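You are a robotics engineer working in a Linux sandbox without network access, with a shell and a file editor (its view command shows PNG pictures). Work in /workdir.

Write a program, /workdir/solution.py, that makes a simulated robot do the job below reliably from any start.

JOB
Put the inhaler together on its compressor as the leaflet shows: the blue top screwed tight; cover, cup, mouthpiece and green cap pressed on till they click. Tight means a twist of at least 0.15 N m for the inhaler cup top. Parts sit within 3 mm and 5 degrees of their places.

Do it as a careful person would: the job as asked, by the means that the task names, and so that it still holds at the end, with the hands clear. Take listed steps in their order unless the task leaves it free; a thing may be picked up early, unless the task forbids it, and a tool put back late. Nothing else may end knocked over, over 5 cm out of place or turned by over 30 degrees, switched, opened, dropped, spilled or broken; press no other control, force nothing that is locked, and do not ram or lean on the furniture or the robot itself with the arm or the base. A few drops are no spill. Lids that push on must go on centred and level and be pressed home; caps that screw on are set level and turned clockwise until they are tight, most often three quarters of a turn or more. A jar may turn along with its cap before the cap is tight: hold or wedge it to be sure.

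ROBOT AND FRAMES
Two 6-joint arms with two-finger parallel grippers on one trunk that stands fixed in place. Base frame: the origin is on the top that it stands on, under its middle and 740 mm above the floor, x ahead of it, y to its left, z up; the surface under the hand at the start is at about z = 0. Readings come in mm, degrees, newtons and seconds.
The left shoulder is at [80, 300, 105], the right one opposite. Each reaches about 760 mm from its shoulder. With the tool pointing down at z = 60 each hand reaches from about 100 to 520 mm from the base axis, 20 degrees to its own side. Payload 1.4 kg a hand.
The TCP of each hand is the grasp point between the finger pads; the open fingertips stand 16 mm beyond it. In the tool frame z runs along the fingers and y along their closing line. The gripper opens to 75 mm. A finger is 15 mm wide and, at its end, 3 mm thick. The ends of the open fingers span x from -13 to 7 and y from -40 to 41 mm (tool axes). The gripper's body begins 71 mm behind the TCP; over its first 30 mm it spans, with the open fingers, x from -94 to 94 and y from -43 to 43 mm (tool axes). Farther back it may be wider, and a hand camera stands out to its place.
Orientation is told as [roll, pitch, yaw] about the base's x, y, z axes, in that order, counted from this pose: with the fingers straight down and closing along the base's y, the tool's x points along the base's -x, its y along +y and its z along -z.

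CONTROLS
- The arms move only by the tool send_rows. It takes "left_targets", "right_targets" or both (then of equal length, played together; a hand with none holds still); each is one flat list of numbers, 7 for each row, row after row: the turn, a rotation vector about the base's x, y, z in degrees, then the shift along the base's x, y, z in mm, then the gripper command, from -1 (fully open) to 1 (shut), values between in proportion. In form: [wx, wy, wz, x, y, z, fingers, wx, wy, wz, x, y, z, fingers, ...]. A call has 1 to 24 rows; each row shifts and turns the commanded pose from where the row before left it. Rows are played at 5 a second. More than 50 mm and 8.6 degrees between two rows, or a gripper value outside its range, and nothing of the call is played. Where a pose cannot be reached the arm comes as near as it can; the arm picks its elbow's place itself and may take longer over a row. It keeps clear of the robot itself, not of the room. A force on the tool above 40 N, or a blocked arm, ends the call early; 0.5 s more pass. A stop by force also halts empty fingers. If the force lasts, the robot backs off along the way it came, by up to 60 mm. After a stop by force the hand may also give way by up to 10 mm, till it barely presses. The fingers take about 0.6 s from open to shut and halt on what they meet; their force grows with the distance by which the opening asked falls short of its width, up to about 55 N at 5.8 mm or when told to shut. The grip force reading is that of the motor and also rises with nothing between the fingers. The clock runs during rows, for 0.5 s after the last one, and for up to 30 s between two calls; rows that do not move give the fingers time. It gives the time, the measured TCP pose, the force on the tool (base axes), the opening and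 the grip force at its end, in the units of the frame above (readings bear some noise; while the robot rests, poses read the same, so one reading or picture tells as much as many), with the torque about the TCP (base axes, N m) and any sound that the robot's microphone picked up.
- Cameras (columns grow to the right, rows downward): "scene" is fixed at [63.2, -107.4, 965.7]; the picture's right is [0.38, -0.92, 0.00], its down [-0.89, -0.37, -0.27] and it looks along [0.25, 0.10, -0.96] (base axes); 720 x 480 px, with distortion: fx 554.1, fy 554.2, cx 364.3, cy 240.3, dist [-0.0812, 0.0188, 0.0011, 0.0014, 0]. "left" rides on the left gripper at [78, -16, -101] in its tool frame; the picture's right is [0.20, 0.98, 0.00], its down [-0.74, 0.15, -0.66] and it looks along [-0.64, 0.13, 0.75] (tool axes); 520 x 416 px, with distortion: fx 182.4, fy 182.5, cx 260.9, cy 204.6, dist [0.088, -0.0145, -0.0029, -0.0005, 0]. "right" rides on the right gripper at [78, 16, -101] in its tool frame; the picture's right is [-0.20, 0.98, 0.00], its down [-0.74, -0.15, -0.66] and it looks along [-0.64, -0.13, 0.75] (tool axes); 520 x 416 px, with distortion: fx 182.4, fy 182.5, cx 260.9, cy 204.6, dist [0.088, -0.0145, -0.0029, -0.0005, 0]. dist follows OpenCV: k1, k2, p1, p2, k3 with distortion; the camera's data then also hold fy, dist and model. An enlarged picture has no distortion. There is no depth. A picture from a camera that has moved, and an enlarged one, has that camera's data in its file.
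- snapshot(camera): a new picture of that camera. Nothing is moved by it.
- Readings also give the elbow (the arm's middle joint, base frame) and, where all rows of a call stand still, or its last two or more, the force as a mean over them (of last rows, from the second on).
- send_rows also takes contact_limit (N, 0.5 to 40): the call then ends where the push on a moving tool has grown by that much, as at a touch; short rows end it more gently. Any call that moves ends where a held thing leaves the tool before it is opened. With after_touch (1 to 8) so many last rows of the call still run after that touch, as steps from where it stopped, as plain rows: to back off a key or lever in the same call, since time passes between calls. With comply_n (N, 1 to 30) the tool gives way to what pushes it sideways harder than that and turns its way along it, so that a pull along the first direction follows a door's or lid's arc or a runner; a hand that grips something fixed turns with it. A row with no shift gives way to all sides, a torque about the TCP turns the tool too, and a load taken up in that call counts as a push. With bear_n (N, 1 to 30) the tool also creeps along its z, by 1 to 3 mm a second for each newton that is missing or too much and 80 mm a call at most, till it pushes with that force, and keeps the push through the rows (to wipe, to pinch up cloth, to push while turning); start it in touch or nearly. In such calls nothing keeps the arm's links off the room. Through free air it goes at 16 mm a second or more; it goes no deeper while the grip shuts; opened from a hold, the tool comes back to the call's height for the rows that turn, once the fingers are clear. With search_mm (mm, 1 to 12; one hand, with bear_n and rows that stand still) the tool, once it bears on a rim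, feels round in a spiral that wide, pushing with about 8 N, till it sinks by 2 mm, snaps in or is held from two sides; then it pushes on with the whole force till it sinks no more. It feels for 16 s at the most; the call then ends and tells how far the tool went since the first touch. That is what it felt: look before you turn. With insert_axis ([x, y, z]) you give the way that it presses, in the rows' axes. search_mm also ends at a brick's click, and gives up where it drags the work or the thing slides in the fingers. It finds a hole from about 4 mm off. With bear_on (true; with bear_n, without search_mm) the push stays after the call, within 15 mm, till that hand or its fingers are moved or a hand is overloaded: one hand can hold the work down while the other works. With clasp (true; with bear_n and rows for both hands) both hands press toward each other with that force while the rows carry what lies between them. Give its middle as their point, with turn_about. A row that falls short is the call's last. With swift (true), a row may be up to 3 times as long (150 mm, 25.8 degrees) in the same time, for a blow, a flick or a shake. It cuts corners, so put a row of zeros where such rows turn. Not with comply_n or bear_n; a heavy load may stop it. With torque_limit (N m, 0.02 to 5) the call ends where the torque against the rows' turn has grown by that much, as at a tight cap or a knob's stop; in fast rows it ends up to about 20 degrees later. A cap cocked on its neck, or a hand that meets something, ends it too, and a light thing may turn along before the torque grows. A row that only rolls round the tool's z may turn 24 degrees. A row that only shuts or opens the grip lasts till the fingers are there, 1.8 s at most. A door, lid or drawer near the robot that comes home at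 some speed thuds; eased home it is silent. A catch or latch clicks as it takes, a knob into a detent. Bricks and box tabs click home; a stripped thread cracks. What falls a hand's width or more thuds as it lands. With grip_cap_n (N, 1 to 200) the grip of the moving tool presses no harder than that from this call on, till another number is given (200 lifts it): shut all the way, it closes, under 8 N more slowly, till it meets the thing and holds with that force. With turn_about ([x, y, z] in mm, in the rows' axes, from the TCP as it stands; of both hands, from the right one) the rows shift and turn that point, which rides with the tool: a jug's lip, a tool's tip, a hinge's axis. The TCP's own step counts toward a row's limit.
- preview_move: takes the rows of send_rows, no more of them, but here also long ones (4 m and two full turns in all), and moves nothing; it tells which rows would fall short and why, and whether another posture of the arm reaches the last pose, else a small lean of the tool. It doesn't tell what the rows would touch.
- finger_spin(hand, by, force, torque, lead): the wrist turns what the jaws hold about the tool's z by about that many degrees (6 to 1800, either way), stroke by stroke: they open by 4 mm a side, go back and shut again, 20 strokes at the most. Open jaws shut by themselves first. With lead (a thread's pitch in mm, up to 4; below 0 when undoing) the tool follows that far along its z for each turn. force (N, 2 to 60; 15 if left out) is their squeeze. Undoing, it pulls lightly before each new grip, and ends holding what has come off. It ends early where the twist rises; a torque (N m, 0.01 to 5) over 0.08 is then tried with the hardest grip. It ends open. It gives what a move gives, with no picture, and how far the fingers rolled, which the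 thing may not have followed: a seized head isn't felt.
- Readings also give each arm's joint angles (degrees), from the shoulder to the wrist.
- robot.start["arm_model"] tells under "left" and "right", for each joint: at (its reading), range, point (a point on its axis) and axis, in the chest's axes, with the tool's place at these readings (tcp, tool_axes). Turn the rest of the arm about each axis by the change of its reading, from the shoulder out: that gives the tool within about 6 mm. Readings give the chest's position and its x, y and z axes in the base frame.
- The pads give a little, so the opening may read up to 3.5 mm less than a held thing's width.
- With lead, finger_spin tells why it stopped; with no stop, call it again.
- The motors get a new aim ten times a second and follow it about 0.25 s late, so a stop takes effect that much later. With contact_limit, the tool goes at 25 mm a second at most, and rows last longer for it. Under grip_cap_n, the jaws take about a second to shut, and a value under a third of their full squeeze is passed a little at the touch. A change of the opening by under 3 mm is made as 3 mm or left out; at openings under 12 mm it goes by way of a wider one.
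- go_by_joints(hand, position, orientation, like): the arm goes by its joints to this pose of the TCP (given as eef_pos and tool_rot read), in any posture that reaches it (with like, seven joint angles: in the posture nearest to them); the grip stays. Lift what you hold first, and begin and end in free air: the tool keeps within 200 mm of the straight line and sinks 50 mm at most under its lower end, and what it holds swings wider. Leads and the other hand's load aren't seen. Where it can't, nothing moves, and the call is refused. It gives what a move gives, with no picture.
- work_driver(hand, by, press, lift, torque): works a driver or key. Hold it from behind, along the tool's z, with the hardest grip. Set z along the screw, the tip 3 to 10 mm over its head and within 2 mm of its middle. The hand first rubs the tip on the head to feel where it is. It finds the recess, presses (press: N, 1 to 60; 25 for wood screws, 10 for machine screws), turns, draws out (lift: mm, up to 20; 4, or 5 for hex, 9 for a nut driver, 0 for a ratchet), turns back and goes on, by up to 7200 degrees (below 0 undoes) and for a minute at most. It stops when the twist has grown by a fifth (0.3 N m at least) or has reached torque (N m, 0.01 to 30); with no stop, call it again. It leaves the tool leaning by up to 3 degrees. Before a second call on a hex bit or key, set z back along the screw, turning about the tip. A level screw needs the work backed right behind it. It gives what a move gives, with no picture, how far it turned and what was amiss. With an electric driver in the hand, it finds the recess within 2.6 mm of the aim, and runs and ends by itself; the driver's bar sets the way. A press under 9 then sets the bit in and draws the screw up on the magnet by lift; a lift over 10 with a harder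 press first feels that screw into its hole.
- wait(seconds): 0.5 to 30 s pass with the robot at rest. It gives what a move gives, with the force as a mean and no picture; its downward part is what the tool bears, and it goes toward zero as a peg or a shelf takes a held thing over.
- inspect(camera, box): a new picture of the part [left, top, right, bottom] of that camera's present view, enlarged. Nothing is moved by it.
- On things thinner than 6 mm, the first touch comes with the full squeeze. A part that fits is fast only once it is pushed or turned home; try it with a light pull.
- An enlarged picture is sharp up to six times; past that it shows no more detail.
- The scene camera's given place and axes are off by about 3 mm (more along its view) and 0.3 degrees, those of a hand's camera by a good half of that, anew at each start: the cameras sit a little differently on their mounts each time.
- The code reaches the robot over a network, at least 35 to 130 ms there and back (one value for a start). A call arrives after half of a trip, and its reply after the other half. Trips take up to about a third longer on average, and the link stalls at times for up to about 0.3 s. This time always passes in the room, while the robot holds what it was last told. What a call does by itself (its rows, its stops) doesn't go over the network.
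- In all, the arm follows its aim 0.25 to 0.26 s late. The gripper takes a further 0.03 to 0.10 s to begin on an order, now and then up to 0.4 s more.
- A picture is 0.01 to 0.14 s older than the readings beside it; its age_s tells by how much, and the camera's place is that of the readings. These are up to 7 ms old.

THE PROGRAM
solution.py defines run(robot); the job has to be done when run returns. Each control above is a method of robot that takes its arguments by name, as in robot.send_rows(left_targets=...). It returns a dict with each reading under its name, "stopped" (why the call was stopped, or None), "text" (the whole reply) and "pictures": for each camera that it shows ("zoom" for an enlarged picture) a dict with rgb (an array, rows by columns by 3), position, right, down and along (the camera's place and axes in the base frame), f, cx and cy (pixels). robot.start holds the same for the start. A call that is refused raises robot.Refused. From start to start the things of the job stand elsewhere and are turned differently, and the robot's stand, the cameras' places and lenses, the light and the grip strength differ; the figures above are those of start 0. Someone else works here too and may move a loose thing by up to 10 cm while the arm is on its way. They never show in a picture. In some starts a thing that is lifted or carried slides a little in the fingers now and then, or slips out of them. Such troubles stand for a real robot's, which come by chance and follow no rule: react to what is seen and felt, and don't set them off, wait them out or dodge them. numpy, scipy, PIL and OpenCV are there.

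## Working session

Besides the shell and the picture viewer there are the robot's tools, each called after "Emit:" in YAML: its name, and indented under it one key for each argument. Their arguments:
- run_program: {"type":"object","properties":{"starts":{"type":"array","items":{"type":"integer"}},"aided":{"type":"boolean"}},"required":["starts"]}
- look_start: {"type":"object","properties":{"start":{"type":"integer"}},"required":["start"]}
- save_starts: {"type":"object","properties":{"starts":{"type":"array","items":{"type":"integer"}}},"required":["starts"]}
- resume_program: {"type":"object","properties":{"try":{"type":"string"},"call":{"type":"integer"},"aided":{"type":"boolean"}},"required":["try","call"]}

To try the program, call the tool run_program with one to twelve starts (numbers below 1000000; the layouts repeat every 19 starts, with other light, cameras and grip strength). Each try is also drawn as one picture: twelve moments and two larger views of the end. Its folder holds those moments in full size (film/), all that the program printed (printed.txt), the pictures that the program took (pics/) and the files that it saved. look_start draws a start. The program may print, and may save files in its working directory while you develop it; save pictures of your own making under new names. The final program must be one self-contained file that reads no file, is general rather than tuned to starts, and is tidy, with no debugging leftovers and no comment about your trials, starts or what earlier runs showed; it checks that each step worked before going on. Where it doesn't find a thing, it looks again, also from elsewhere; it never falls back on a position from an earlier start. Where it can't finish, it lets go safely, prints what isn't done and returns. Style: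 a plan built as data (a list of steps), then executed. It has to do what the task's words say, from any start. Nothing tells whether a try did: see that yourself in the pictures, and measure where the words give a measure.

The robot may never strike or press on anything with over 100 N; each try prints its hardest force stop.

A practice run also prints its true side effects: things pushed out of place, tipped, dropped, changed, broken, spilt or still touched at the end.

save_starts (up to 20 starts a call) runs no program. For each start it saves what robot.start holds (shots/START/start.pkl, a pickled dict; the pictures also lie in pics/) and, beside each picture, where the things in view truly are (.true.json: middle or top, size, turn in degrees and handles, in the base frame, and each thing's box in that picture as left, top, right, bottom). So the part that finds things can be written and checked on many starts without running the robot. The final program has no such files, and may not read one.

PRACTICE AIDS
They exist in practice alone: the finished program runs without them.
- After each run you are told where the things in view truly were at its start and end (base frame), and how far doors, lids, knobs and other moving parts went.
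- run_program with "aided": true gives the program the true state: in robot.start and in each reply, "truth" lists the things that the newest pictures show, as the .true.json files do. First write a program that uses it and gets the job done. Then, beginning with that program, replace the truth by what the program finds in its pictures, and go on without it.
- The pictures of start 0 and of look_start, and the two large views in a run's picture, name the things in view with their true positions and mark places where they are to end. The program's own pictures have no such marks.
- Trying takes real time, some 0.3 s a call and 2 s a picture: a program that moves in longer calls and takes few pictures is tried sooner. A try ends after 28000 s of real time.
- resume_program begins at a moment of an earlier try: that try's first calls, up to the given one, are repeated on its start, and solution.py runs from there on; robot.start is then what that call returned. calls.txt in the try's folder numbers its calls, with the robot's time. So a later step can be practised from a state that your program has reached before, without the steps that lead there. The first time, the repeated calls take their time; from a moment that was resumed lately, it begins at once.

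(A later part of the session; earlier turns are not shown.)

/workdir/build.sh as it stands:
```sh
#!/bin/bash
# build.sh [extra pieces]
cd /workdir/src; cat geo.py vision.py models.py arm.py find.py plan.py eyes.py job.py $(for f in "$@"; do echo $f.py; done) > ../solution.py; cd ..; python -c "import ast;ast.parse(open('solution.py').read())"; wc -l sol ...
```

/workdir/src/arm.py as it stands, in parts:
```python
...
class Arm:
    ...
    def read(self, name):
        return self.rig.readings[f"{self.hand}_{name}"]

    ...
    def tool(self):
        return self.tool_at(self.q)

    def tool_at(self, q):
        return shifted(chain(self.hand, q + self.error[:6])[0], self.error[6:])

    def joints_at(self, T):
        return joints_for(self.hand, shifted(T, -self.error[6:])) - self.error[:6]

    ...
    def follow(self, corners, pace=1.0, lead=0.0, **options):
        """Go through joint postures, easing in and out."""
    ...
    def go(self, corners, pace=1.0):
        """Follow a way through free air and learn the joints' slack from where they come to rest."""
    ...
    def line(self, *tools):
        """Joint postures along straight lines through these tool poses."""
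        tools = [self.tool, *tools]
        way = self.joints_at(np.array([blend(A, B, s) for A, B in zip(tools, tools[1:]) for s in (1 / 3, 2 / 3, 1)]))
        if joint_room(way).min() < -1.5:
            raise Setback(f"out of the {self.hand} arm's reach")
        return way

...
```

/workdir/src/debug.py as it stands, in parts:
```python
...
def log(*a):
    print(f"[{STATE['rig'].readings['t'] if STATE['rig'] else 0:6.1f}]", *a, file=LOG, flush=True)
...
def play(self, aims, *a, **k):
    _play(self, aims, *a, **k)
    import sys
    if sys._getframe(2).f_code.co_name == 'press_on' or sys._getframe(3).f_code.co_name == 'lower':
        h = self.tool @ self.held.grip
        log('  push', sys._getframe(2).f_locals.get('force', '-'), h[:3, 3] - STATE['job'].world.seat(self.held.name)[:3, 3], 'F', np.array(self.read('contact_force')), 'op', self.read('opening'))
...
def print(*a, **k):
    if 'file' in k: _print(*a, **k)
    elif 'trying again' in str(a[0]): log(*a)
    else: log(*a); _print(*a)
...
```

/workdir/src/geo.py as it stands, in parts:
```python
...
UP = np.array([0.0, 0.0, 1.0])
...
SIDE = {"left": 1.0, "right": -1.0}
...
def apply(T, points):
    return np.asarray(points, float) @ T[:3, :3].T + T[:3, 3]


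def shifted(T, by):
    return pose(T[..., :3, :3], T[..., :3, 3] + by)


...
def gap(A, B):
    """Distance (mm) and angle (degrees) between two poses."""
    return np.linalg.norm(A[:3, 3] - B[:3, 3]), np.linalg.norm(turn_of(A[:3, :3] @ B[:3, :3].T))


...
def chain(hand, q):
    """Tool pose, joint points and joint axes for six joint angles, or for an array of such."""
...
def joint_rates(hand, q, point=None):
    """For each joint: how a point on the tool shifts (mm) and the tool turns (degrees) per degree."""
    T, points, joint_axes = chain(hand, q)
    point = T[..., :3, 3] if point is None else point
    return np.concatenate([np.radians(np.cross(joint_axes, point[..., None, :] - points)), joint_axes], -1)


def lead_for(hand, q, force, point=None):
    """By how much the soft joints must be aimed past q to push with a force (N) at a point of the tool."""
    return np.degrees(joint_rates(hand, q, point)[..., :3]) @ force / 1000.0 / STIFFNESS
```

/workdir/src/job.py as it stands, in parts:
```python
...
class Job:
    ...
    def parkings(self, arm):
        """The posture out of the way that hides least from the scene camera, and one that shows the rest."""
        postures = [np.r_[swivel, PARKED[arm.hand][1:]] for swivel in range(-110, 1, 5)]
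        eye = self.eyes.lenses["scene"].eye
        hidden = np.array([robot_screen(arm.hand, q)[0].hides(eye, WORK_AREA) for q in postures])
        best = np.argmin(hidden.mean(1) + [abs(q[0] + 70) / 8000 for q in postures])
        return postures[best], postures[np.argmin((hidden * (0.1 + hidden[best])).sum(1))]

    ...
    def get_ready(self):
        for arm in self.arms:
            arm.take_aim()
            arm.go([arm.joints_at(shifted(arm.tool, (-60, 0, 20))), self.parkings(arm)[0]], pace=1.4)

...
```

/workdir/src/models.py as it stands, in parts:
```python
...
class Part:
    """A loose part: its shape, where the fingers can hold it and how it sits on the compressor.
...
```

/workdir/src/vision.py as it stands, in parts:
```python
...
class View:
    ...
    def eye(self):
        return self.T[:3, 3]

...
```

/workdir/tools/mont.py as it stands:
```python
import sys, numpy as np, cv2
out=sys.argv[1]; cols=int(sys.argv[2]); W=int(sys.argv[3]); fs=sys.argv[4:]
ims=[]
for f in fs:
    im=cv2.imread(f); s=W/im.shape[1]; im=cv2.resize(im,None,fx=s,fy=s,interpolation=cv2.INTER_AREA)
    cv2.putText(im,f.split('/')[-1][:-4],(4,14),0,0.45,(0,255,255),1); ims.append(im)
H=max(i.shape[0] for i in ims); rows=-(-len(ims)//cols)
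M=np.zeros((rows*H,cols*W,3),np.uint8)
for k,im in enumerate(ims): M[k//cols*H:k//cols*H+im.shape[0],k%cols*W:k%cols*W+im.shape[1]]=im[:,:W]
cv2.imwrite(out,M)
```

```bash
cd /workdir && awk -F'[][]' '$2+0>110' runs/019_start22/log.txt | cut -c1-170 | head -20; ls runs/019_start22/film; cat src/exp_common.py | head -40
```

```text
[ 111.6]   push - [-2.   0.1  2.1] F [ 0.6 -0.7  1.8] op 18.0
[ 113.2]   push - [-0.   1.5  1.7] F [-1.4  0.1  2.7] op 18.0
[ 116.9]   wide l ok sup 0.71 n 323 [-0.8 -0.7  0.1] [ 0.  -0.  -0.2] err [ 0.4 -0.2  0.2 -0.8  2.4  3.6 -5.9  0.6 -1.1] ov044
[ 116.9]   close l ok sup 0.73 n 201 [-0.5 -0.1  0.4] [-0.1  0.1  0. ] err [ 0.3 -0.2  0.2 -0.8  2.5  3.6 -5.8  0.6 -1.1] ov045 ov046
[ 116.9] onseat filter 0.60 [ 0.1 -0.5 -0.6] tilt 1.5 yaw 0.0 ov047 
[ 116.9] DONE filter real 130
[ 116.9] plan cover left final w 37.0 alpha 30 h 24 q [ 74  42  70  53 114  52] [ 55  27  77  58 112  48] 1.3s
[ 127.6]   wide l ok sup 0.78 n 166 [4.9 0.9 4.4] [-0.1  0.1  0.1] err [ 0.7  0.2  0.3 -1.   2.5  3.8 -6.7  1.  -1.9] ov048
[ 127.6]  recognise cover 0.61 [ 226.  -159.7   21.7] tilt 0 dir -15 0.3s ov049 
[ 134.2]   atpick [-0.4 -0.1  5.4] F [-0.2  2.7 -0.4]
[ 139.1]   grip cover sup 0.50/0.50 n 152 [-1.4  0.   0.2] [-0.   0.4  0. ] op 35.6 22.1 ov050
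[ 142.9]   wide l ok sup 0.67 n 199 [ 4.8  3.5 -1.8] [0.3 0.3 0.4] err [ 1.  -0.1  0.3 -1.1  2.3  3.8 -8.3 -0.1 -2.3] ov051
[ 142.9]   grip cover sup 0.58/0.58 n 142 [ 3.1 -0.2 -2.2] [ 0.3  9.9 -0.2] op 35.6 21.3 
[ 142.9]   close l ok sup 0.66 n 192 [ 1.6  0.4 -0.1] [-0.   0.3 -0.2] err [ 1.1 -0.2  0.4 -1.1  2.6  3.9 -9.5 -0.5 -3. ] ov052 ov053
[ 142.9] seat cover miss [-10.6 -16.8  25.5] tilt 9.7  
[ 147.2] SETBACK the left arm fell short t: 146.4 | left_eef_pos: [329.9, -55.2, 121.6] | left_tool_rot: [-2.7, -35.9, -3.4] | left_contact_force: [0.2, -5.4, 3.7] | left
[ 147.2] cover: the left arm fell short; trying again
[ 150.5] SETBACK the cover could not be fitted
[ 150.5] Stopped: the cover could not be fitted.
[ 150.5] plan cover left via [170.  60.   0.] tilt 0 w 37.0 alpha 30 h 24 q [ 55  28  64  68 107  48] [ 52   0 127  49  58 -84] 1.6s
00_0s.png
01_12s.png
02_23s.png
03_44s.png
04_55s.png
05_72s.png
06_84s.png
07_100s.png
08_112s.png
09_139s.png
10_158s.png
11_179s.png
import pickle, time
np.set_printoptions(precision=2,suppress=True,linewidth=200)
def rd(r,h):
    return pose(Rotation.from_euler('xyz',r[h+'_tool_rot'],degrees=True).as_matrix()@TOOL_DOWN,r[h+'_eef_pos'])
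class X:
    def __init__(s,robot):
        s.robot=robot; s.r=robot.start
        s.cmd={h:rd(s.r,h) for h in SIDE}; s.g={h:-1.0 for h in SIDE}; s.log=[]; s.moves=[]
    def rep(s,h,tag=''):
        r=s.r; T=rd(r,h)
        print(f"{tag:14s} t={r['t']:.1f} {h} pos",T[:3,3],'err',T[:3,3]-s.cmd[h][:3,3],'rot',turn_of(T[:3,:3]@s.cmd[h][:3,:3].T),'F',r[h+'_contact_force'],'M',r[h+'_ft_torque'],'op',r[h+'_opening'],r[h+'_finger_force'],r['stopped'] or '')
    def go(s,h,T,g=None,step=30,ang=6,tail=0,tag='',**kw):
        if g is not None: s.g[h]=g
        A=s.cmd[h]; d,a=gap(A,T); n=max(1,int(math.ceil(max(d/step,a/ang))))
        row=list(turn_of(T[:3,:3]@A[:3,:3].T)/n)+list((T[:3,3]-A[:3,3])/n)+[s.g[h]]
        rows=[row]*n+[[0]*6+[s.g[h]]]*tail
        for i in range(0,len(rows),24):
            s.r=s.robot.send_rows(**{h+'_targets':[float(v) for r in rows[i:i+24] for v in r]},**kw)
        s.cmd[h]=T
        s.moves.append(dict(h=h,cmd=T,tag=tag,r={k:v for k,v in s.r.items() if k not in('pictures','text')}))
        if tag: s.rep(h,tag)
        return s.r
    def by(s,h,d,**kw): return s.go(h,shifted(s.cmd[h],np.array(d,float)),**kw)
    def pic(s,cam,box=None,tag=''):
        r=s.robot.snapshot(camera=cam) if box is None else s.robot.inspect(camera=cam,box=[float(b) for b in box])
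        p=list(r['pictures'].values())[0]
        s.log.append(dict(tag=tag,cam=cam,pic=p,r={k:v for k,v in {**s.r,**r}.items() if k!='pictures'}))
        return p
    def save(s): pickle.dump(s.log,open('log.pkl','wb')); pickle.dump(s.moves,open('moves.pkl','wb'))

def box(uv,z,W=520,H=416):
    w,h=W/z/2,H/z/2
    u=min(max(uv[0],w),W-w); v=min(max(uv[1],h),H-h)
    return [u-w,v-h,u+w,v+h]
```

```bash
cd /workdir && python tools/mont.py /tmp/m.jpg 2 620 runs/019_start22/film/09_139s.png runs/019_start22/ov051.jpg runs/019_start22/ov053.jpg runs/019_start22/ov047.jpg
```

```text
(no output)
```

View /tmp/m.jpg

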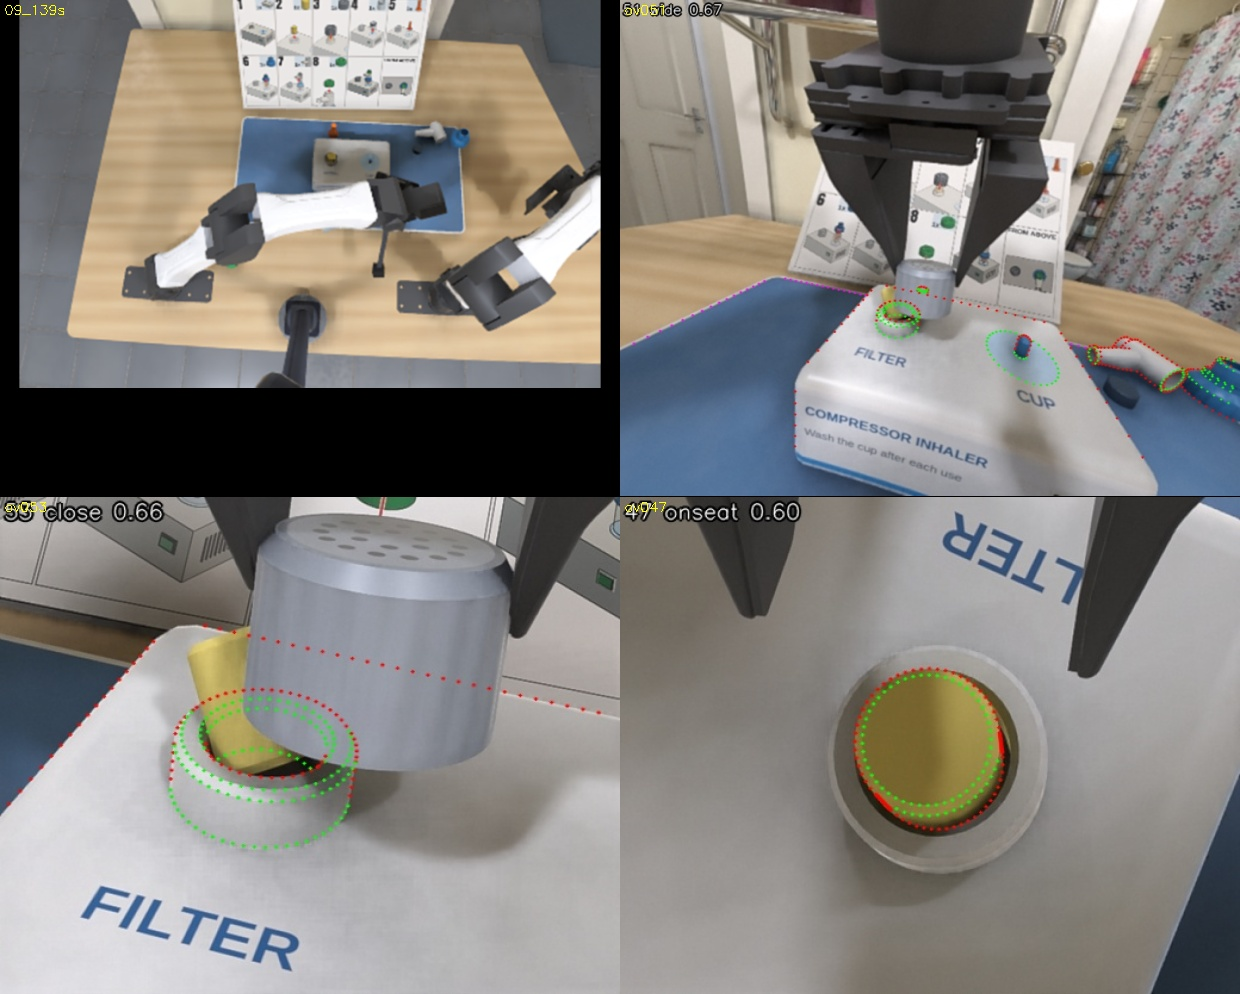

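```bash
cd /workdir
cat > src/x3.py <<'E'

np.set_printoptions(precision=2, suppress=True, linewidth=200)
def run(robot):
    job = Job(robot); job.get_ready()
    out = open('log.txt', 'w'); rng = np.random.default_rng(0)
    def L(*a): print(*a, file=out, flush=True)
    point = np.array([0, 0, 20.0])
    for arm in job.arms:
        s = SIDE[arm.hand]
        for q0 in ([49, 22, 65, 72, 110, -100], [13, 5, 80, 70, 65, -54], [40, -8, 112, 0, 98, 7], [5, 5, 100, 65, 30, 86]):
            q0 = np.array(q0, float)
            arm.go([q0 - (0, 10, 5, 0, 0, 0)], pace=1.4)
            arm.go([q0])
            L(arm.hand, q0, 'tcp', arm.tool[:3, 3], 'slack', arm.slack, 'droop', arm.droop)
            def miss(q): return apply(arm.tool, point) - apply(arm.tool_at(q), point)
            # run-up with learning
            rates = joint_rates(arm.hand, q0, apply(arm.tool_at(q0), point))[:, :3]
            ways = np.where(rates[:, 2] > 0, -1.0, 1.0)
            ways[0] = -np.sign(rates[0] @ rates[4]) * ways[4]
            for size in (1.0, 0.55):
                up = ways * np.array([0.7, 1.5, 1.0, 1.6, 1.6, 1.5]) * size
                fix = np.zeros(6); res = []; goal = q0.copy()
                for it in range(5):
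                    if it >= 3: goal = arm.joints_at(shifted(arm.tool_at(q0), rng.normal(size=3)))
                    back = goal - up - ways * arm.slack - arm.droop
                    end = goal + ways * arm.slack - arm.droop + fix
                    arm.play(np.vstack([np.linspace(arm.aim, back, 3)[1:], back, np.linspace(end - up, end, 5), end, end]))
                    fix -= arm.q - goal; res.append(miss(goal))
                L('  runup', size, *res)
                before = apply(arm.tool, point); qb = arm.q
                step = np.eye(6)[1] * 7.0 / -rates[1, 2]
                arm.play(np.vstack([np.linspace(arm.aim, arm.aim + step, 6)[1:], arm.aim + step]))
                L('    J2 down', apply(arm.tool, point) - before, 'expected', step @ rates, 'dq', arm.q - qb)
            # integral on the wrist and elbow
            for trial in range(2):
                arm.go([q0 - (0, 3, 1, 0, 0, 0)]); arm.go([q0])
                goal = arm.joints_at(shifted(arm.tool_at(q0), rng.normal(size=3) * 1.2)); res = [miss(goal)[:2]]
                for it in range(4):
                    m = -miss(goal)[:2]; A = rates[2:5, :2].T * (0.4, 1, 1)
                    step = np.zeros(6); step[2:5] = np.linalg.solve(A.T @ A + 0.05 * np.eye(3), A.T @ m) * (0.4, 1, 1)
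                    lag = (arm.aim + arm.droop - arm.q) * np.sign(step)
                    aim = np.where(np.abs(step) > 0.05, arm.q - arm.droop + step + np.sign(step) * np.maximum(lag, 0.8 * arm.slack), arm.aim)
                    arm.play([aim] * 3); res.append(miss(goal)[:2])
                L('  integral', *res)
        arm.go([q0 - (0, 10, 5, 0, 0, 0)], pace=1.4)
        arm.go([job.parkings(arm)[0]], pace=1.4)
E
./build.sh x3 && timeout 500 python tools/fake.py 3 2>&1 | tail -3; grep tcp /tmp/fake3/log.txt | cut -c1-80
```

```text
2000 solution.py
layout 3: 460 s, 222 calls, real 1 s
left [  49.   22.   65.   72.  110. -100.] tcp [425.4   28.36 224.2 ] slack [-0.
left [ 13.   5.  80.  70.  65. -54.] tcp [401.94 182.08 220.97] slack [-0.  0. -
left [ 40.  -8. 112.   0.  98.   7.] tcp [421.65  19.8  265.1 ] slack [-0.  0. -
left [  5.   5. 100.  65.  30.  86.] tcp [357.2  107.48 244.73] slack [-0.  0. -
right [  49.   22.   65.   72.  110. -100.] tcp [425.4  -28.36 224.2 ] slack [-0
right [ 13.   5.  80.  70.  65. -54.] tcp [ 401.94 -182.08  220.97] slack [-0.  
right [ 40.  -8. 112.   0.  98.   7.] tcp [421.65 -19.8  265.1 ] slack [-0.  0. 
right [  5.   5. 100.  65.  30.  86.] tcp [ 357.2  -107.48  244.73] slack [-0.  
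```

Emit:
run_program:
  starts: [22,28]

```text
start 22: the program ran to its end; ended at 475 s after 222 calls; force stops 0; side effects: none; picture: runs/020_start22/film.png
truly, at the start (base frame, mm): inhaler compressor middle [339.0, -90.0, 49.0], turned -90.0 degrees; felt air filter middle [226.0, 105.0, 19.0], turned -16.0 degrees; mist jet cone middle [437.0, -48.0, 31.0], turned 152.0 degrees; air filter cover middle [225.0, -162.0, 21.0], turned -70.0 degrees; inhaler medicine cup middle [216.0, -48.0, 27.0], turned -64.0 degrees; inhaler cup top middle [437.0, -353.0, 29.0], turned 173.0 degrees; inhaler mouthpiece middle [442.0, -280.0, 20.0], turned 113.0 degrees; air valve cap middle [116.0, 164.0, 7.0], turned 158.0 degrees; blue work board middle [339.0, -90.0, 11.0], turned -90.0 degrees; inhaler leaflet middle [602.0, -31.0, 133.0], turned -88.0 degrees
truly, at the end (base frame, mm): inhaler compressor middle [339.0, -90.0, 49.0], turned -90.0 degrees; felt air filter middle [226.0, 105.0, 19.0], turned -16.0 degrees; mist jet cone middle [437.0, -48.0, 31.0], turned 152.0 degrees; air filter cover middle [225.0, -162.0, 21.0], turned -70.0 degrees; inhaler medicine cup middle [216.0, -48.0, 27.0], turned -64.0 degrees; inhaler cup top middle [437.0, -353.0, 29.0], turned 173.0 degrees; inhaler mouthpiece middle [442.0, -280.0, 20.0], turned 113.0 degrees; air valve cap middle [116.0, 164.0, 7.0], turned 158.0 degrees
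truly, parts that move: left sliding door slides from 0 (shut) to 519 (open) mm: 519 at the start, 519 to 519 on the way, 519 at the end

start 28: the program ran to its end; ended at 482 s after 222 calls; force stops 0; side effects: none; picture: runs/020_start28/film.png
truly, at the start (base frame, mm): inhaler compressor middle [392.0, 101.0, 49.0], turned 104.0 degrees; felt air filter middle [248.0, 14.0, 19.0], turned -174.0 degrees; mist jet cone middle [392.0, 243.0, 31.0], turned -22.0 degrees; air filter cover middle [220.0, 273.0, 21.0], turned 173.0 degrees; inhaler medicine cup middle [216.0, 79.0, 27.0], turned -87.0 degrees; inhaler cup top middle [363.0, -171.0, 26.0], turned 144.0 degrees; inhaler mouthpiece middle [393.0, -82.0, 20.0], turned -20.0 degrees; air valve cap middle [206.0, 372.0, 12.0], turned 65.0 degrees; blue work board middle [339.0, 110.0, 11.0], turned -90.0 degrees; inhaler leaflet middle [604.0, 57.0, 133.0], turned -87.0 degrees
truly, at the end (base frame, mm): inhaler compressor middle [392.0, 101.0, 49.0], turned 104.0 degrees; felt air filter middle [248.0, 14.0, 19.0], turned -174.0 degrees; mist jet cone middle [392.0, 243.0, 31.0], turned -22.0 degrees; air filter cover middle [220.0, 273.0, 21.0], turned 173.0 degrees; inhaler medicine cup middle [216.0, 79.0, 27.0], turned -87.0 degrees; inhaler cup top middle [363.0, -171.0, 26.0], turned 144.0 degrees; inhaler mouthpiece middle [393.0, -82.0, 20.0], turned -20.0 degrees; air valve cap middle [206.0, 372.0, 12.0], turned 65.0 degrees
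truly, parts that move: left sliding door slides from 0 (shut) to 519 (open) mm: 519 at the start, 519 to 519 on the way, 519 at the end
```

```bash
cd /workdir && python - <<'E'
import re, numpy as np
np.set_printoptions(precision=2, suppress=True, linewidth=200)
R={'1.0':[], '0.55':[]}; I=[]; D=[]
for s in (22,28):
    for l in open(f'runs/020_start{s}/log.txt'):
        v=[np.array(x.split(),float) for x in re.findall(r'\[([^\]]*)\]',l)]
        if 'runup' in l: R[l.split()[1]].append(v)
        elif 'integral' in l: I.append(v)
        elif 'J2 down' in l: D.append(np.r_[v[0]-v[1], v[2]])
for k,v in R.items():
    v=np.array(v); h=np.hypot(v[...,0],v[...,1])
    print('runup',k,'rms h',np.sqrt((h**2).mean(0)),'max',h.max(0),'rms z',np.sqrt((v[...,2]**2).mean(0)))
I=np.array(I); h=np.hypot(I[...,0],I[...,1]); print('integral rms',np.sqrt((h**2).mean(0)),'max',h.max(0))
D=np.array(D); print('J2 down rms',np.sqrt((D**2).mean(0)),'mean',D.mean(0),'max',np.abs(D).max(0))
E
sed -n 1,14p runs/020_start22/log.txt | cut -c1-200
```

```text
runup 1.0 rms h [1.21 1.16 1.4  1.05 1.13] max [2.02 2.36 2.17 2.04 2.73] rms z [1.6  1.24 1.81 1.68 1.58]
runup 0.55 rms h [1.22 1.09 1.19 1.08 1.26] max [2.55 2.65 1.87 1.77 2.63] rms z [1.68 1.66 1.76 1.99 1.92]
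integral rms [2.37 0.94 0.66 0.68 0.71] max [4.86 2.03 1.4  1.55 2.28]
J2 down rms [1.5  0.93 1.95 0.11 1.03 0.32 0.27 0.24 0.17] mean [-1.27 -0.05 -1.15 -0.    0.98  0.23  0.17 -0.06  0.01] max [2.98 2.75 5.46 0.26 1.71 0.77 0.82 0.55 0.36]
left [  49.   22.   65.   72.  110. -100.] tcp [421.5  29.1 223.7] slack [0.39 0.78 0.81 0.83 0.55 0.49] droop [-0.   -0.01  0.18  0.08 -0.05 -0.01]
  runup 1.0 [0.01 0.65 0.3 ] [-0.37  0.62  1.51] [-0.85  0.01 -1.73] [-0.43  0.87 -2.2 ] [ 1.38 -2.35  4.05]
    J2 down [ -0.2    0.17 -10.18] expected [ 1.08 -1.24 -7.  ] dq [0.03 0.93 0.5  0.13 0.05 0.24]
  runup 0.55 [-1.85  1.76 -3.49] [ 0.63 -0.6   3.28] [-0.05  0.66  1.43] [ 0.05 -1.09  0.94] [ 0.28  0.48 -0.44]
    J2 down [ 0.18 -0.07 -6.82] expected [ 1.08 -1.24 -7.  ] dq [-0.03  0.69  0.25  0.09 -0.05  0.  ]
  integral [0.28 1.33] [0.79 0.7 ] [0.34 0.35] [0.34 0.33] [0.07 0.12]
  integral [-2.29  2.61] [ 0.26 -1.61] [ 0.88 -1.09] [-0.27  1.53] [-0.4   1.01]
left [ 13.   5.  80.  70.  65. -54.] tcp [401.4 182.2 217.9] slack [0.43 0.91 0.66 0.83 0.61 0.47] droop [0.04 0.04 0.21 0.08 0.01 0.  ]
  runup 1.0 [-1.63  0.76 -0.63] [ 0.9  -0.85  0.36] [ 1.28  1.47 -0.04] [-0.39 -0.9   0.42] [-0.3  -0.01 -0.23]
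    J2 down [ 0.34 -0.44 -7.25] expected [ 1.95 -0.45 -7.  ] dq [ 0.01  0.92  0.29  0.02 -0.07  0.24]
  runup 0.55 [-0.68  0.57  0.74] [-0.23  0.88 -2.77] [1.03 0.89 2.17] [-1.03 -1.23 -0.73] [ 1.61 -0.54  1.86]
    J2 down [-1.03  0.4  -9.1 ] expected [ 1.95 -0.45 -7.  ] dq [-0.05  0.78  0.77  0.02 -0.02  0.2 ]
  integral [ 1.06 -0.43] [ 0.82 -0.31] [-0.11  0.01] [-0.11  0.01] [-0.21 -0.09]
  integral [-1.58 -0.07] [-1.01  0.26] [ 0.92 -0.47] [-0.56  0.07] [-0.14 -0.26]
```

```bash
cd /workdir
cat > src/x3.py <<'E'

np.set_printoptions(precision=2, suppress=True, linewidth=200)
def run(robot):
    job = Job(robot); job.get_ready()
    out = open('log.txt', 'w'); rng = np.random.default_rng(0)
    def L(*a): print(*a, file=out, flush=True)
    point = np.array([0, 0, 20.0])
    for arm in job.arms:
        for q0 in ([-45, 28, 80, 58, 110, -100], [-55, 8, 96, 62, 65, -54], [-45, -2, 125, -10, 98, 7], [-55, 12, 118, 55, 30, 86]):
            q0 = np.array(q0, float)
            arm.go([q0 - (0, 10, 5, 0, 0, 0)], pace=1.4)
            for trim in ('kick', 'pulse', 'integral'):
              for down in ('line', 'J2'):
                arm.go([q0 - (0.9, 3, 1, 0, 0, 0)], pace=1.4); arm.go([q0], pace=0.7)
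                goal = apply(arm.tool_at(q0), point) + rng.normal(size=3)
                def miss(): return (goal - apply(arm.tool, point))[:2]
                boost = np.zeros(6); n = 0; first = miss()
                for n in range(8):
                    if np.linalg.norm(miss()) < 0.45: break
                    q = arm.q; rates = joint_rates(arm.hand, q, apply(arm.told, point))[:, :3]
                    weight = np.array([0, 0, 0.35, 1, 1, 0]); A = rates[:, :2].T * weight
                    step = A.T @ np.linalg.solve(A @ A.T + 0.05 * np.eye(2), miss()) * weight
                    way = np.sign(step) * (np.abs(step) * np.linalg.norm(rates[:, :2], axis=1) > 0.25)
                    base = q + step * np.abs(way) - arm.droop
                    if trim == 'kick': arm.play(base + np.outer([1.7, 0.5, 0.3, 0.3], way * (arm.slack + boost)))
                    if trim == 'pulse': arm.play(base + np.outer([1.0, 1.0, 1.0, 0.3, 0.3], way * (arm.slack + boost)))
                    if trim == 'integral':
                        lag = (arm.aim + arm.droop - q) * way
                        arm.play([np.where(way, base + way * np.maximum(lag, 0.8 * arm.slack), arm.aim)] * 3)
                    boost += np.abs(way) * np.clip(0.6 * (step - (arm.q - q)) * way, -0.15, 0.2) * (1.0 if trim == 'pulse' else 0.8)
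                m = miss(); before = apply(arm.tool, point); qb = arm.q
                rates = joint_rates(arm.hand, qb, before)[:, :3]
                if down == 'line':
                    arm.follow(arm.line(shifted(arm.tool, -UP * 7)), pace=0.3); want = -UP * 7
                else:
                    step = np.eye(6)[1] * 7.0 / -rates[1, 2]; want = step @ rates; base = qb - arm.droop + np.eye(6)[1] * arm.slack
                    arm.play(np.vstack([np.linspace(base, base + step, 6), base + step, base + step]))
                L(trim, down, n, first, m, apply(arm.tool, point) - before - want, arm.q - qb, before)
        arm.go([q0 - (0, 10, 5, 0, 0, 0)], pace=1.4)
        arm.go([job.parkings(arm)[0]], pace=1.4)
E
./build.sh x3 && timeout 500 python tools/fake.py 3 2>&1 | tail -3; grep "kick line" /tmp/fake3/log.txt | sed 's/.*\[/[/'
```

```text
1994 solution.py
layout 3: 411 s, 212 calls, real 1 s
[311.13 698.77  94.11]
[296.98 557.95 109.06]
[377.49 647.16 143.67]
[373.35 430.31 119.37]
[ 312.03 -699.29   94.21]
[ 296.44 -555.56  108.97]
[ 375.81 -646.8   141.45]
[ 373.31 -429.78  120.25]
```

Emit:
run_program:
  starts: [22,28]

```text
start 22: the program ran to its end; ended at 556 s after 313 calls; force stops 0; side effects: none; picture: runs/021_start22/film.png
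truly, at the start (base frame, mm): inhaler compressor middle [339.0, -90.0, 49.0], turned -90.0 degrees; felt air filter middle [226.0, 105.0, 19.0], turned -16.0 degrees; mist jet cone middle [437.0, -48.0, 31.0], turned 152.0 degrees; air filter cover middle [225.0, -162.0, 21.0], turned -70.0 degrees; inhaler medicine cup middle [216.0, -48.0, 27.0], turned -64.0 degrees; inhaler cup top middle [437.0, -353.0, 29.0], turned 173.0 degrees; inhaler mouthpiece middle [442.0, -280.0, 20.0], turned 113.0 degrees; air valve cap middle [116.0, 164.0, 7.0], turned 158.0 degrees; blue work board middle [339.0, -90.0, 11.0], turned -90.0 degrees; inhaler leaflet middle [602.0, -31.0, 133.0], turned -88.0 degrees
truly, at the end (base frame, mm): inhaler compressor middle [339.0, -90.0, 49.0], turned -90.0 degrees; felt air filter middle [226.0, 105.0, 19.0], turned -16.0 degrees; mist jet cone middle [437.0, -48.0, 31.0], turned 152.0 degrees; air filter cover middle [225.0, -162.0, 21.0], turned -70.0 degrees; inhaler medicine cup middle [216.0, -48.0, 27.0], turned -64.0 degrees; inhaler cup top middle [437.0, -353.0, 29.0], turned 173.0 degrees; inhaler mouthpiece middle [442.0, -280.0, 20.0], turned 113.0 degrees; air valve cap middle [116.0, 164.0, 7.0], turned 158.0 degrees

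start 28: the program ran to its end; ended at 629 s after 357 calls; force stops 0; side effects: none; picture: runs/021_start28/film.png
truly, at the start (base frame, mm): inhaler compressor middle [392.0, 101.0, 49.0], turned 104.0 degrees; felt air filter middle [248.0, 14.0, 19.0], turned -174.0 degrees; mist jet cone middle [392.0, 243.0, 31.0], turned -22.0 degrees; air filter cover middle [220.0, 273.0, 21.0], turned 173.0 degrees; inhaler medicine cup middle [216.0, 79.0, 27.0], turned -87.0 degrees; inhaler cup top middle [363.0, -171.0, 26.0], turned 144.0 degrees; inhaler mouthpiece middle [393.0, -82.0, 20.0], turned -20.0 degrees; air valve cap middle [206.0, 372.0, 12.0], turned 65.0 degrees; blue work board middle [339.0, 110.0, 11.0], turned -90.0 degrees; inhaler leaflet middle [604.0, 57.0, 133.0], turned -87.0 degrees
truly, at the end (base frame, mm): inhaler compressor middle [392.0, 101.0, 49.0], turned 104.0 degrees; felt air filter middle [248.0, 14.0, 19.0], turned -174.0 degrees; mist jet cone middle [392.0, 243.0, 31.0], turned -22.0 degrees; air filter cover middle [220.0, 273.0, 21.0], turned 173.0 degrees; inhaler medicine cup middle [216.0, 79.0, 27.0], turned -87.0 degrees; inhaler cup top middle [363.0, -171.0, 26.0], turned 144.0 degrees; inhaler mouthpiece middle [393.0, -82.0, 20.0], turned -20.0 degrees; air valve cap middle [206.0, 372.0, 12.0], turned 65.0 degrees
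```

```bash
cd /workdir && python - <<'E'
import re, numpy as np
np.set_printoptions(precision=2, suppress=True, linewidth=200)
rows=[]
for s in (22,28):
    for l in open(f'runs/021_start{s}/log.txt'):
        v=[np.array(x.split(),float) for x in re.findall(r'\[([^\]]*)\]',l)]; w=l.split()
        rows.append((w[0],w[1],int(w[2]),*v))
rms=lambda a: np.sqrt(np.mean(np.square(a),0))
for t in ('kick','pulse','integral'):
    r=[x for x in rows if x[0]==t]; h=[np.linalg.norm(x[4]) for x in r]
    print(t,'iters',np.bincount([x[2] for x in r]),'final rms %.2f max %.2f'%(rms(h),max(h)))
    for d in ('line','J2'):
        r=[x for x in rows if x[0]==t and x[1]==d]; D=np.array([x[5] for x in r]); h=np.hypot(D[:,0],D[:,1])
        tot=[np.linalg.norm(x[5][:2]-x[4]) for x in r]
        print('   ',d,'drift rms %.2f max %.2f'%(rms(h),h.max()),'z mean %.2f sd %.2f'%(D[:,2].mean(),D[:,2].std()),'total rms %.2f'%rms(tot),'dq mean',np.mean([x[6] for x in r],0),'sd',np.std([x[6] for x in r],0))
E
```

```text
kick iters [3 2 4 6 4 5 3 5] final rms 0.32 max 0.60
    line drift rms 1.49 max 2.41 z mean 1.04 sd 1.17 total rms 1.60 dq mean [-0.04  0.36  1.09 -1.82 -0.02 -0.03] sd [0.04 0.35 0.33 0.33 0.08 0.06]
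    J2 drift rms 0.54 max 1.40 z mean 0.04 sd 1.64 total rms 0.62 dq mean [-0.03  1.11  0.03 -0.06  0.03  0.01] sd [0.07 0.37 0.06 0.08 0.06 0.06]
pulse iters [2 8 7 3 3 4 0 5] final rms 0.36 max 1.29
    line drift rms 1.72 max 2.65 z mean 0.63 sd 1.05 total rms 1.78 dq mean [-0.05  0.4   1.1  -1.88 -0.02 -0.03] sd [0.05 0.37 0.34 0.36 0.07 0.1 ]
    J2 drift rms 0.61 max 1.05 z mean 0.08 sd 1.24 total rms 0.74 dq mean [-0.04  1.13 -0.   -0.    0.02 -0.03] sd [0.07 0.36 0.1  0.1  0.09 0.08]
integral iters [2 6 6 6 3 1 2 6] final rms 0.40 max 1.16
    line drift rms 1.73 max 2.41 z mean 0.96 sd 1.03 total rms 1.82 dq mean [-0.08  0.39  1.04 -1.8  -0.01 -0.01] sd [0.06 0.38 0.39 0.29 0.06 0.07]
    J2 drift rms 0.72 max 1.31 z mean 0.28 sd 0.84 total rms 0.83 dq mean [-0.08  1.08  0.01 -0.09 -0.01  0.01] sd [0.07 0.21 0.09 0.16 0.06 0.09]
```

```bash
cd /workdir
for s in 21 22 23 24 26 27 28 38; do echo -n "$s: "; awk '/plan /{for(i=1;i<=NF;i++){if($i=="plan")p=$(i+1); if($i=="alpha")a=$(i+1)}} /snap/{w=1} w&&/push/{match($0,/push [0-9]+/); f=substr($0,RSTART+5,RLENGTH-5); match($0,/[0-9.]+ ?\] op/); printf "%s(a%s) %s/%s  ", p, a, f, substr($0,RSTART,4); w=0} END{print ""}' runs/018_start$s/log.txt; done; python - <<'E'
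exec(open('/workdir/src/geo.py').read())
np.set_printoptions(precision=1,suppress=True)
for h,q in (('right',[-2,12,121,54,19,86]),('left',[50,22,71,63,121,47]),('left',[52,14,76,65,112,48]),('left',[-6,5,114,49,42,108]),('left',[40,-2,127,-15,98,7]),('right',[17,25,95,51,30,102])):
    q=np.array(q,float); l=lead_for(h,q,-UP*27); print(q,l,gap(*chain(h,[q,q+l])[0]))
E
```

```text
21: cover(a20) 12/18.   cup(a60) 15/17.1  mouthpiece(a-50) 15/16.   cap(a30) 18/13.9  
22: cover(a30) 18/16.   cup(a60) 15/17.8  
23: cover(a0) 15/17.6  cup(a70) 6/8.7]  mouthpiece(a30) 18/17.7  cap(a30) 18/15.3  
24: cover(a10) 15/16.   cup(a-50) 18/16.   mouthpiece(a30) 18/15.1  cap(a30) 18/12.7  
26: cover(a-20) 12/16.1  cup(a80) 15/17.9  mouthpiece(a40) 21/18.7  cap(a30) 18/18.7  
27: cover(a10) 15/14.8  cup(a60) 18/17.5  mouthpiece(a-60) 18/19.7  cap(a30) 18/16.3  
28: cover(a20) 18/16.9  cup(a60) 15/18.   mouthpiece(a90) 18/15.5  cap(a30) 15/12.6  
38: cover(a30) 15/16.8  cup(a60) 18/19.   mouthpiece(a70) 18/15.7  mouthpiece(a30) 21/16.1  cap(a30) 15/12.3  
[ -2.  12. 121.  54.  19.  86.] [ 0.   5.1  4.  -2.1 26.3  0.4] (np.float64(115.03017441230851), np.float64(27.293627781878385))
[ 50.  22.  71.  63. 121.  47.] [ 0.   8.   6.1 10.4 -8.2  0.2] (np.float64(113.79795533845868), np.float64(25.770006923802242))
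[ 52.  14.  76.  65. 112.  48.] [ 0.   7.4  6.2 11.6 -4.5 -0.6] (np.float64(105.52508174882615), np.float64(25.78391321971579))
[ -6.   5. 114.  49.  42. 108.] [ 0.   6.   5.6  7.  22.9  0.2] (np.float64(127.48900829507505), np.float64(29.529314046542474))
[ 40.  -2. 127. -15.  98.   7.] [ 0.   8.4  8.6 32.5 -0.9 -0.5] (np.float64(246.80282600113475), np.float64(49.585278056599655))
[ 17.  25.  95.  51.  30. 102.] [ 0.   7.4  5.2  4.3 25.3  0.2] (np.float64(145.0945085728929), np.float64(30.399970480044946))
```

```bash
cd /workdir && grep -h "plan cup" runs/018_start2[1-8]/log.txt runs/018_start38/log.txt | cut -c1-130; awk -F'[][]' '$2+0>307 && $2+0<365' runs/018_start22/log.txt | grep -v "wide" | cut -c1-160;  awk -F'[][]' '$2+0>162 && $2+0<198' runs/018_start24/log.txt | grep -v "wide" | cut -c1-160; awk -F'[][]' '$2+0>360 && $2+0<400' runs/018_start24/log.txt | cut -c1-160
```

```text
[ 157.1] plan cup left via [257.  157.   26.9] tilt 90 w 37.8 alpha 100 h 5 q [68 40 70 65 98 50] [ 39  -2 126  58  80 -95] 7.0s
[ 197.7] plan cup left final w 37.8 alpha 60 h 35 q [ 69  11 124  60 117 -61] [ 39   2 117  32 145  57] 0.7s
[ 307.0] plan cup left via [257.   97.   26.9] tilt 90 w 37.8 alpha 110 h 5 q [ 64  15 108  38  87  -5] [ 42   8 116  58  67 -96] 
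[ 343.1] plan cup left final w 37.8 alpha 60 h 35 q [ 73  24 107  66 113 -61] [ 70  35  75  42 142  51] 0.9s
[ 375.6] plan cup left final w 37.8 alpha 60 h 32 q [ 73  32  95  70 113 -60] [ 70  35  75  41 142  50] 0.9s
[ 153.5] plan cup left final w 37.8 alpha 80 h 32 q [ 32 -21 144  41  78  49] [ 66  -5 149 -43 140  13] 1.0s
[ 164.4] plan cup left final w 37.8 alpha 70 h 17 q [ 90  -5 145  46 121 -68] [ 67   2 131  -5 149  40] 1.2s
[ 161.8] plan cup right final w 37.8 alpha 70 h 17 q [ 80  10 125  64  96 -17] [ 28  16 115   7  28 -44] 0.8s
[ 207.9] plan cup left final w 37.8 alpha -50 h 35 q [ 74   7 127   4  82  -3] [ 65  27  95  56 136 -89] 0.9s
[ 134.7] plan cup left final w 37.8 alpha 80 h 32 q [57 35 81 74 84 40] [ 57   8 137 -39 136  11] 0.8s
[ 137.9] plan cup left final w 37.8 alpha 60 h 35 q [  75   11  124   35  118 -108] [ 59  21  95  34 145  55] 0.9s
[ 354.0] plan cup left final w 37.8 alpha 60 h 20 q [ 73  27 103  70 111 -41] [  7  -1 125  23  37 -51] 1.1s
[ 189.5] plan cup left via [267.  107.   26.9] tilt 90 w 37.8 alpha 100 h 5 q [ 59  41  69  61  85 -18] [ 45   8 117  57  79 -86] 
[ 220.9] plan cup left final w 37.8 alpha 60 h 35 q [ 70  22 110  63 115 -58] [ 53  20  98  30 141  53] 0.8s
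[ 315.7]  recognise cup 0.63 [212.2 -47.7  25.8] tilt 90 dir -66 0.6s ov101 cup true [212.0, -51.0, 27.0] yaw -156.0 tilt 90 z [5.0, 49.0]
[ 324.9]   atpick [-0.3  0.3 -0.6] F [1.1 0.3 0.2]
[ 329.9]   grip cup sup 0.55/0.55 n 208 [0.7 0.4 0.2] [ 0.3 -0.5  0.8] op 37.2 22.8 ov102
[ 336.3]   grip cup sup 0.35/0.35 n 208 [-0.  0. -0.] [-0.   0.  -0.1] op 37.2 23.3 ov104
[ 343.1] plan cup left final w 37.8 alpha 60 h 35 q [ 73  24 107  66 113 -61] [ 70  35  75  42 142  51] 0.9s
[ 348.1]  recognise cup 0.79 [238.4  78.3  26.7] tilt 90 dir -135 0.4s ov106 cup true [239.0, 75.0, 27.0] yaw 135.0 tilt 90 z [4.0, 50.0]
[ 353.5]   atpick [-0.4 -0.2  2. ] F [ 1.   1.5 -1.1]
[ 358.5]   grip cup sup 0.57/0.56 n 185 [-0.8 -0.1  0.4] [ 0.6 -1.7 -1.2] op 36.6 21.5 ov107
[ 362.5]    >> send_rows stopped in row 9 (left hand): the held thing left the tool; the commanded pose is now the measured one None
[ 363.2] SETBACK the left arm stopped: stopped in row 9 (left hand): the held thing left the tool
[ 363.2] cup: the left arm stopped: stopped in row 9 (left hand): the held thing left the tool; the commanded pose is now the measured one; trying again
[ 363.2] SETBACK the cup isn't in the hand
[ 363.2]   lost cup op 0.0 want 37.8 ov108 cup true [247.0, 38.0, 27.0] yaw 136.0 tilt 90 z [1.0, 53.0]
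[ 181.5]  recognise cup 0.68 [ 118.7 -133.6   21.5] tilt 90 dir 98 0.5s ov055 cup true [120.0, -135.0, 19.0] yaw 8.0 tilt 90 z [-3.0, 42.0]
[ 185.8]   atpick [-0.2 -0.2  0.6] F [-0.7 -0.7  0.2]
[ 191.0]   grip cup sup 0.39/0.40 n 170 [-2.3  0.6  7. ] [-0.1  5.8  0.2] op 36.6 22.0 ov056
[ 194.7]    >> send_rows stopped in row 10 (right hand): the held thing left the tool; the commanded pose is now the measured one None
[ 195.5] SETBACK the right arm stopped: stopped in row 10 (right hand): the held thing left the tool
[ 195.5] cup: the right arm stopped: stopped in row 10 (right hand): the held thing left the tool; the commanded pose is now the measured one; trying again
[ 196.9] SETBACK the cup isn't in the hand
[ 196.9]   lost cup op 0.0 want 37.8 ov057 cup true [155.0, -94.0, 19.0] yaw 8.0 tilt 90 z [-6.0, 44.0]
[ 360.1]   wide l ok sup 0.75 n 256 [ 0.2  0.5 -0.1] [ 0.1  0.  -0. ] err [ 1.1 -0.5  0.4  1.6  4.3 -1.9  3.6 -7.  -5.9] ov100
[ 360.1]   close l ok sup 0.60 n 159 [ 0.1  0.  -0.2] [0.1 0.1 0. ] err [ 1.1 -0.5  0.4  1.6  4.3 -1.9  3.4 -7.  -6. ] ov101 ov102
[ 360.1] onseat cone 0.39 [ 0.4 -0.5 -0.9] tilt 0.2 yaw 0.0 ov103 cone true [365.0, 15.0, 115.0] yaw 140.0 tilt 0 z [92.0, 138.0]
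[ 360.1] DONE cone real 471
[ 360.1] plan top left final w 22.7 alpha 40 h 44 q [59 51 54 34 86  2] [ 47   5  96  40 102  23] 4.6s
[ 367.8]   wide l ok sup 0.70 n 92 [-2.2 -4.4  5.2] [-1.1  0.2  0.2] err [ 0.9 -0.4  0.6  2.2  4.6 -2.7  3.3 -7.6 -6.2] ov104
[ 367.8]  recognise top 0.62 [ 361.9 -228.5   29.8] tilt 0 dir -38 0.6s ov105 top true [365.0, -229.0, 29.0] yaw -87.0 tilt 0 z [8.0, 50.0]
[ 377.4]   atpick [ 0.1 -0.8 48.6] F [-5.9  8.2 -3.5]
[ 380.8] SETBACK the top isn't in the hand
[ 380.8]   lost top op 0.0 want 22.7 ov106 top true [365.0, -229.0, 29.0] yaw -87.0 tilt 0 z [8.0, 50.0]
[ 380.8] top: the top isn't in the hand; trying again
[ 393.9] onseat top none ov107 top true [365.0, -229.0, 29.0] yaw -87.0 tilt 0 z [8.0, 50.0]
[ 393.9]  recognise top 0.67 [ 362.8 -228.7   29.3] tilt 0 dir 58 0.8s ov108 top true [365.0, -229.0, 29.0] yaw -87.0 tilt 0 z [8.0, 50.0]
[ 393.9] plan top right final w 22.7 alpha 40 h 44 q [  1  -4 129  32  56 -51] [ 41  11  91  42  72 -20] 3.2s
```

```bash
cd /workdir && for r in 016_start38 018_start38 018_start23 018_start26 018_start27 018_start28 018_start21; do echo $r; awk '/DONE cone/{f=1} f&&/plan top|atpick/{print; n++} n>=2{exit}' runs/$r/log.txt | cut -c1-120; done; awk '$2>366 && $2<381' runs/018_start24/calls.txt | tr '\n' ';'; grep -h atpick runs/01[68]*/log.txt | sed 's/.*atpick *\[//; s/\].*//' | awk '{print $3}' | sort -n | tr '\n' ' '
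```

```text
016_start38
[ 398.2] plan top left final w 22.7 alpha 40 h 43 q [58 51 54 35 88  2] [ 44  20  78  51 115  39] 2.2s
[ 430.6] plan top right final w 22.7 alpha 40 h 43 q [  1  10 113  56  50 -89] [ 36  23  75  49  67 -31] 2.2s
018_start38
[ 346.3] plan top left final w 22.7 alpha 40 h 44 q [58 51 54 36 88  2] [ 44  20  78  52 115  39] 3.8s
[ 361.2]   atpick [-0.2 -0.   2.8] F [-2.7  3.1 -1. ]
018_start23
[ 329.0] plan top left final w 22.7 alpha 40 h 44 q [59 46 62 28 88 -1] [ 51  -2 103  36 103  17] 4.4s
[ 346.2]   atpick [ 0.5 -0.1  3.8] F [ 2.8 -4.7  1. ]
018_start26
[ 268.2] plan top left final w 22.7 alpha 50 h 43 q [ 61  61  40  36 113  23] [ 46   5 103  26 105  15] 2.4s
[ 280.8]   atpick [-0.4  0.1  6.8] F [-0.7  1.8 -0.3]
018_start27
[ 276.4] plan top right via [ 250. -200.    8.] tilt 0 w 22.7 alpha 0 h 44 q [ 16  28  86  66  90 -74] [ 23  -1 122  59 
[ 308.7]   atpick [-0.5  0.1  3.4] F [-1.9 -0.1 -0.9]
018_start28
[ 488.5] plan top left final w 22.7 alpha 50 h 43 q [ 56  43  66  33  81 -16] [ 37 -12 118  29 116  26] 2.8s
[ 507.3]   atpick [ 0.  -0.4  3.6] F [ 2.1 -2.6  0.9]
018_start21
[ 413.9] plan top left final w 22.7 alpha 40 h 44 q [50 42 69 30 93  6] [ 24  -4 105  43 107  23] 3.0s
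[ 426.9]   atpick [-0.6 -0.1  3.3] F [-1.5  0.6 -0.4]
266 367.8 s send_rows;267 367.9 s snapshot;268 368.2 s inspect;269 371.4 s send_rows;270 372.6 s send_rows;271 373.8 s send_rows;272 374.9 s send_rows;273 376.1 s send_rows;274 377.4 s send_rows;275 380.0 s send_rows;276 380.8 s send_rows;277 380.9 s inspect;-5.1 -3.4 -2.5 -2.5 -2.3 -2.3 -2.3 -2.1 -2.1 -2. -2. -1.9 -1.9 -1.9 -1.8 -1.8 -1.8 -1.8 -1.7 -1.7 -1.6 -1.6 -1.6 -1.5 -1.4 -1.3 -1.2 -1.1 -1. -1. -0.9 -0.9 -0.8 -0.8 -0.7 -0.7 -0.6 -0.6 -0.5 -0.5 -0.5 -0.4 -0.3 -0.3 -0.3 -0.3 -0.2 -0.1 -0. 0. 0.1 0.1 0.2 0.2 0.2 0.3 0.3 0.4 0.4 0.4 0.5 0.5 0.5 0.6 0.6 0.7 0.7 0.9 0.9 1. 1. 1.1 1.1 1.1 1.2 1.2 1.3 1.5 1.5 1.7 1.9 2. 2. 2. 2.2 2.2 2.2 2.3 2.5 2.6 2.8 3.1 3.2 3.3 3.4 3.4 3.4 3.6 3.6 3.7 3.8 4. 4.1 6.6 6.8 48.6 
```

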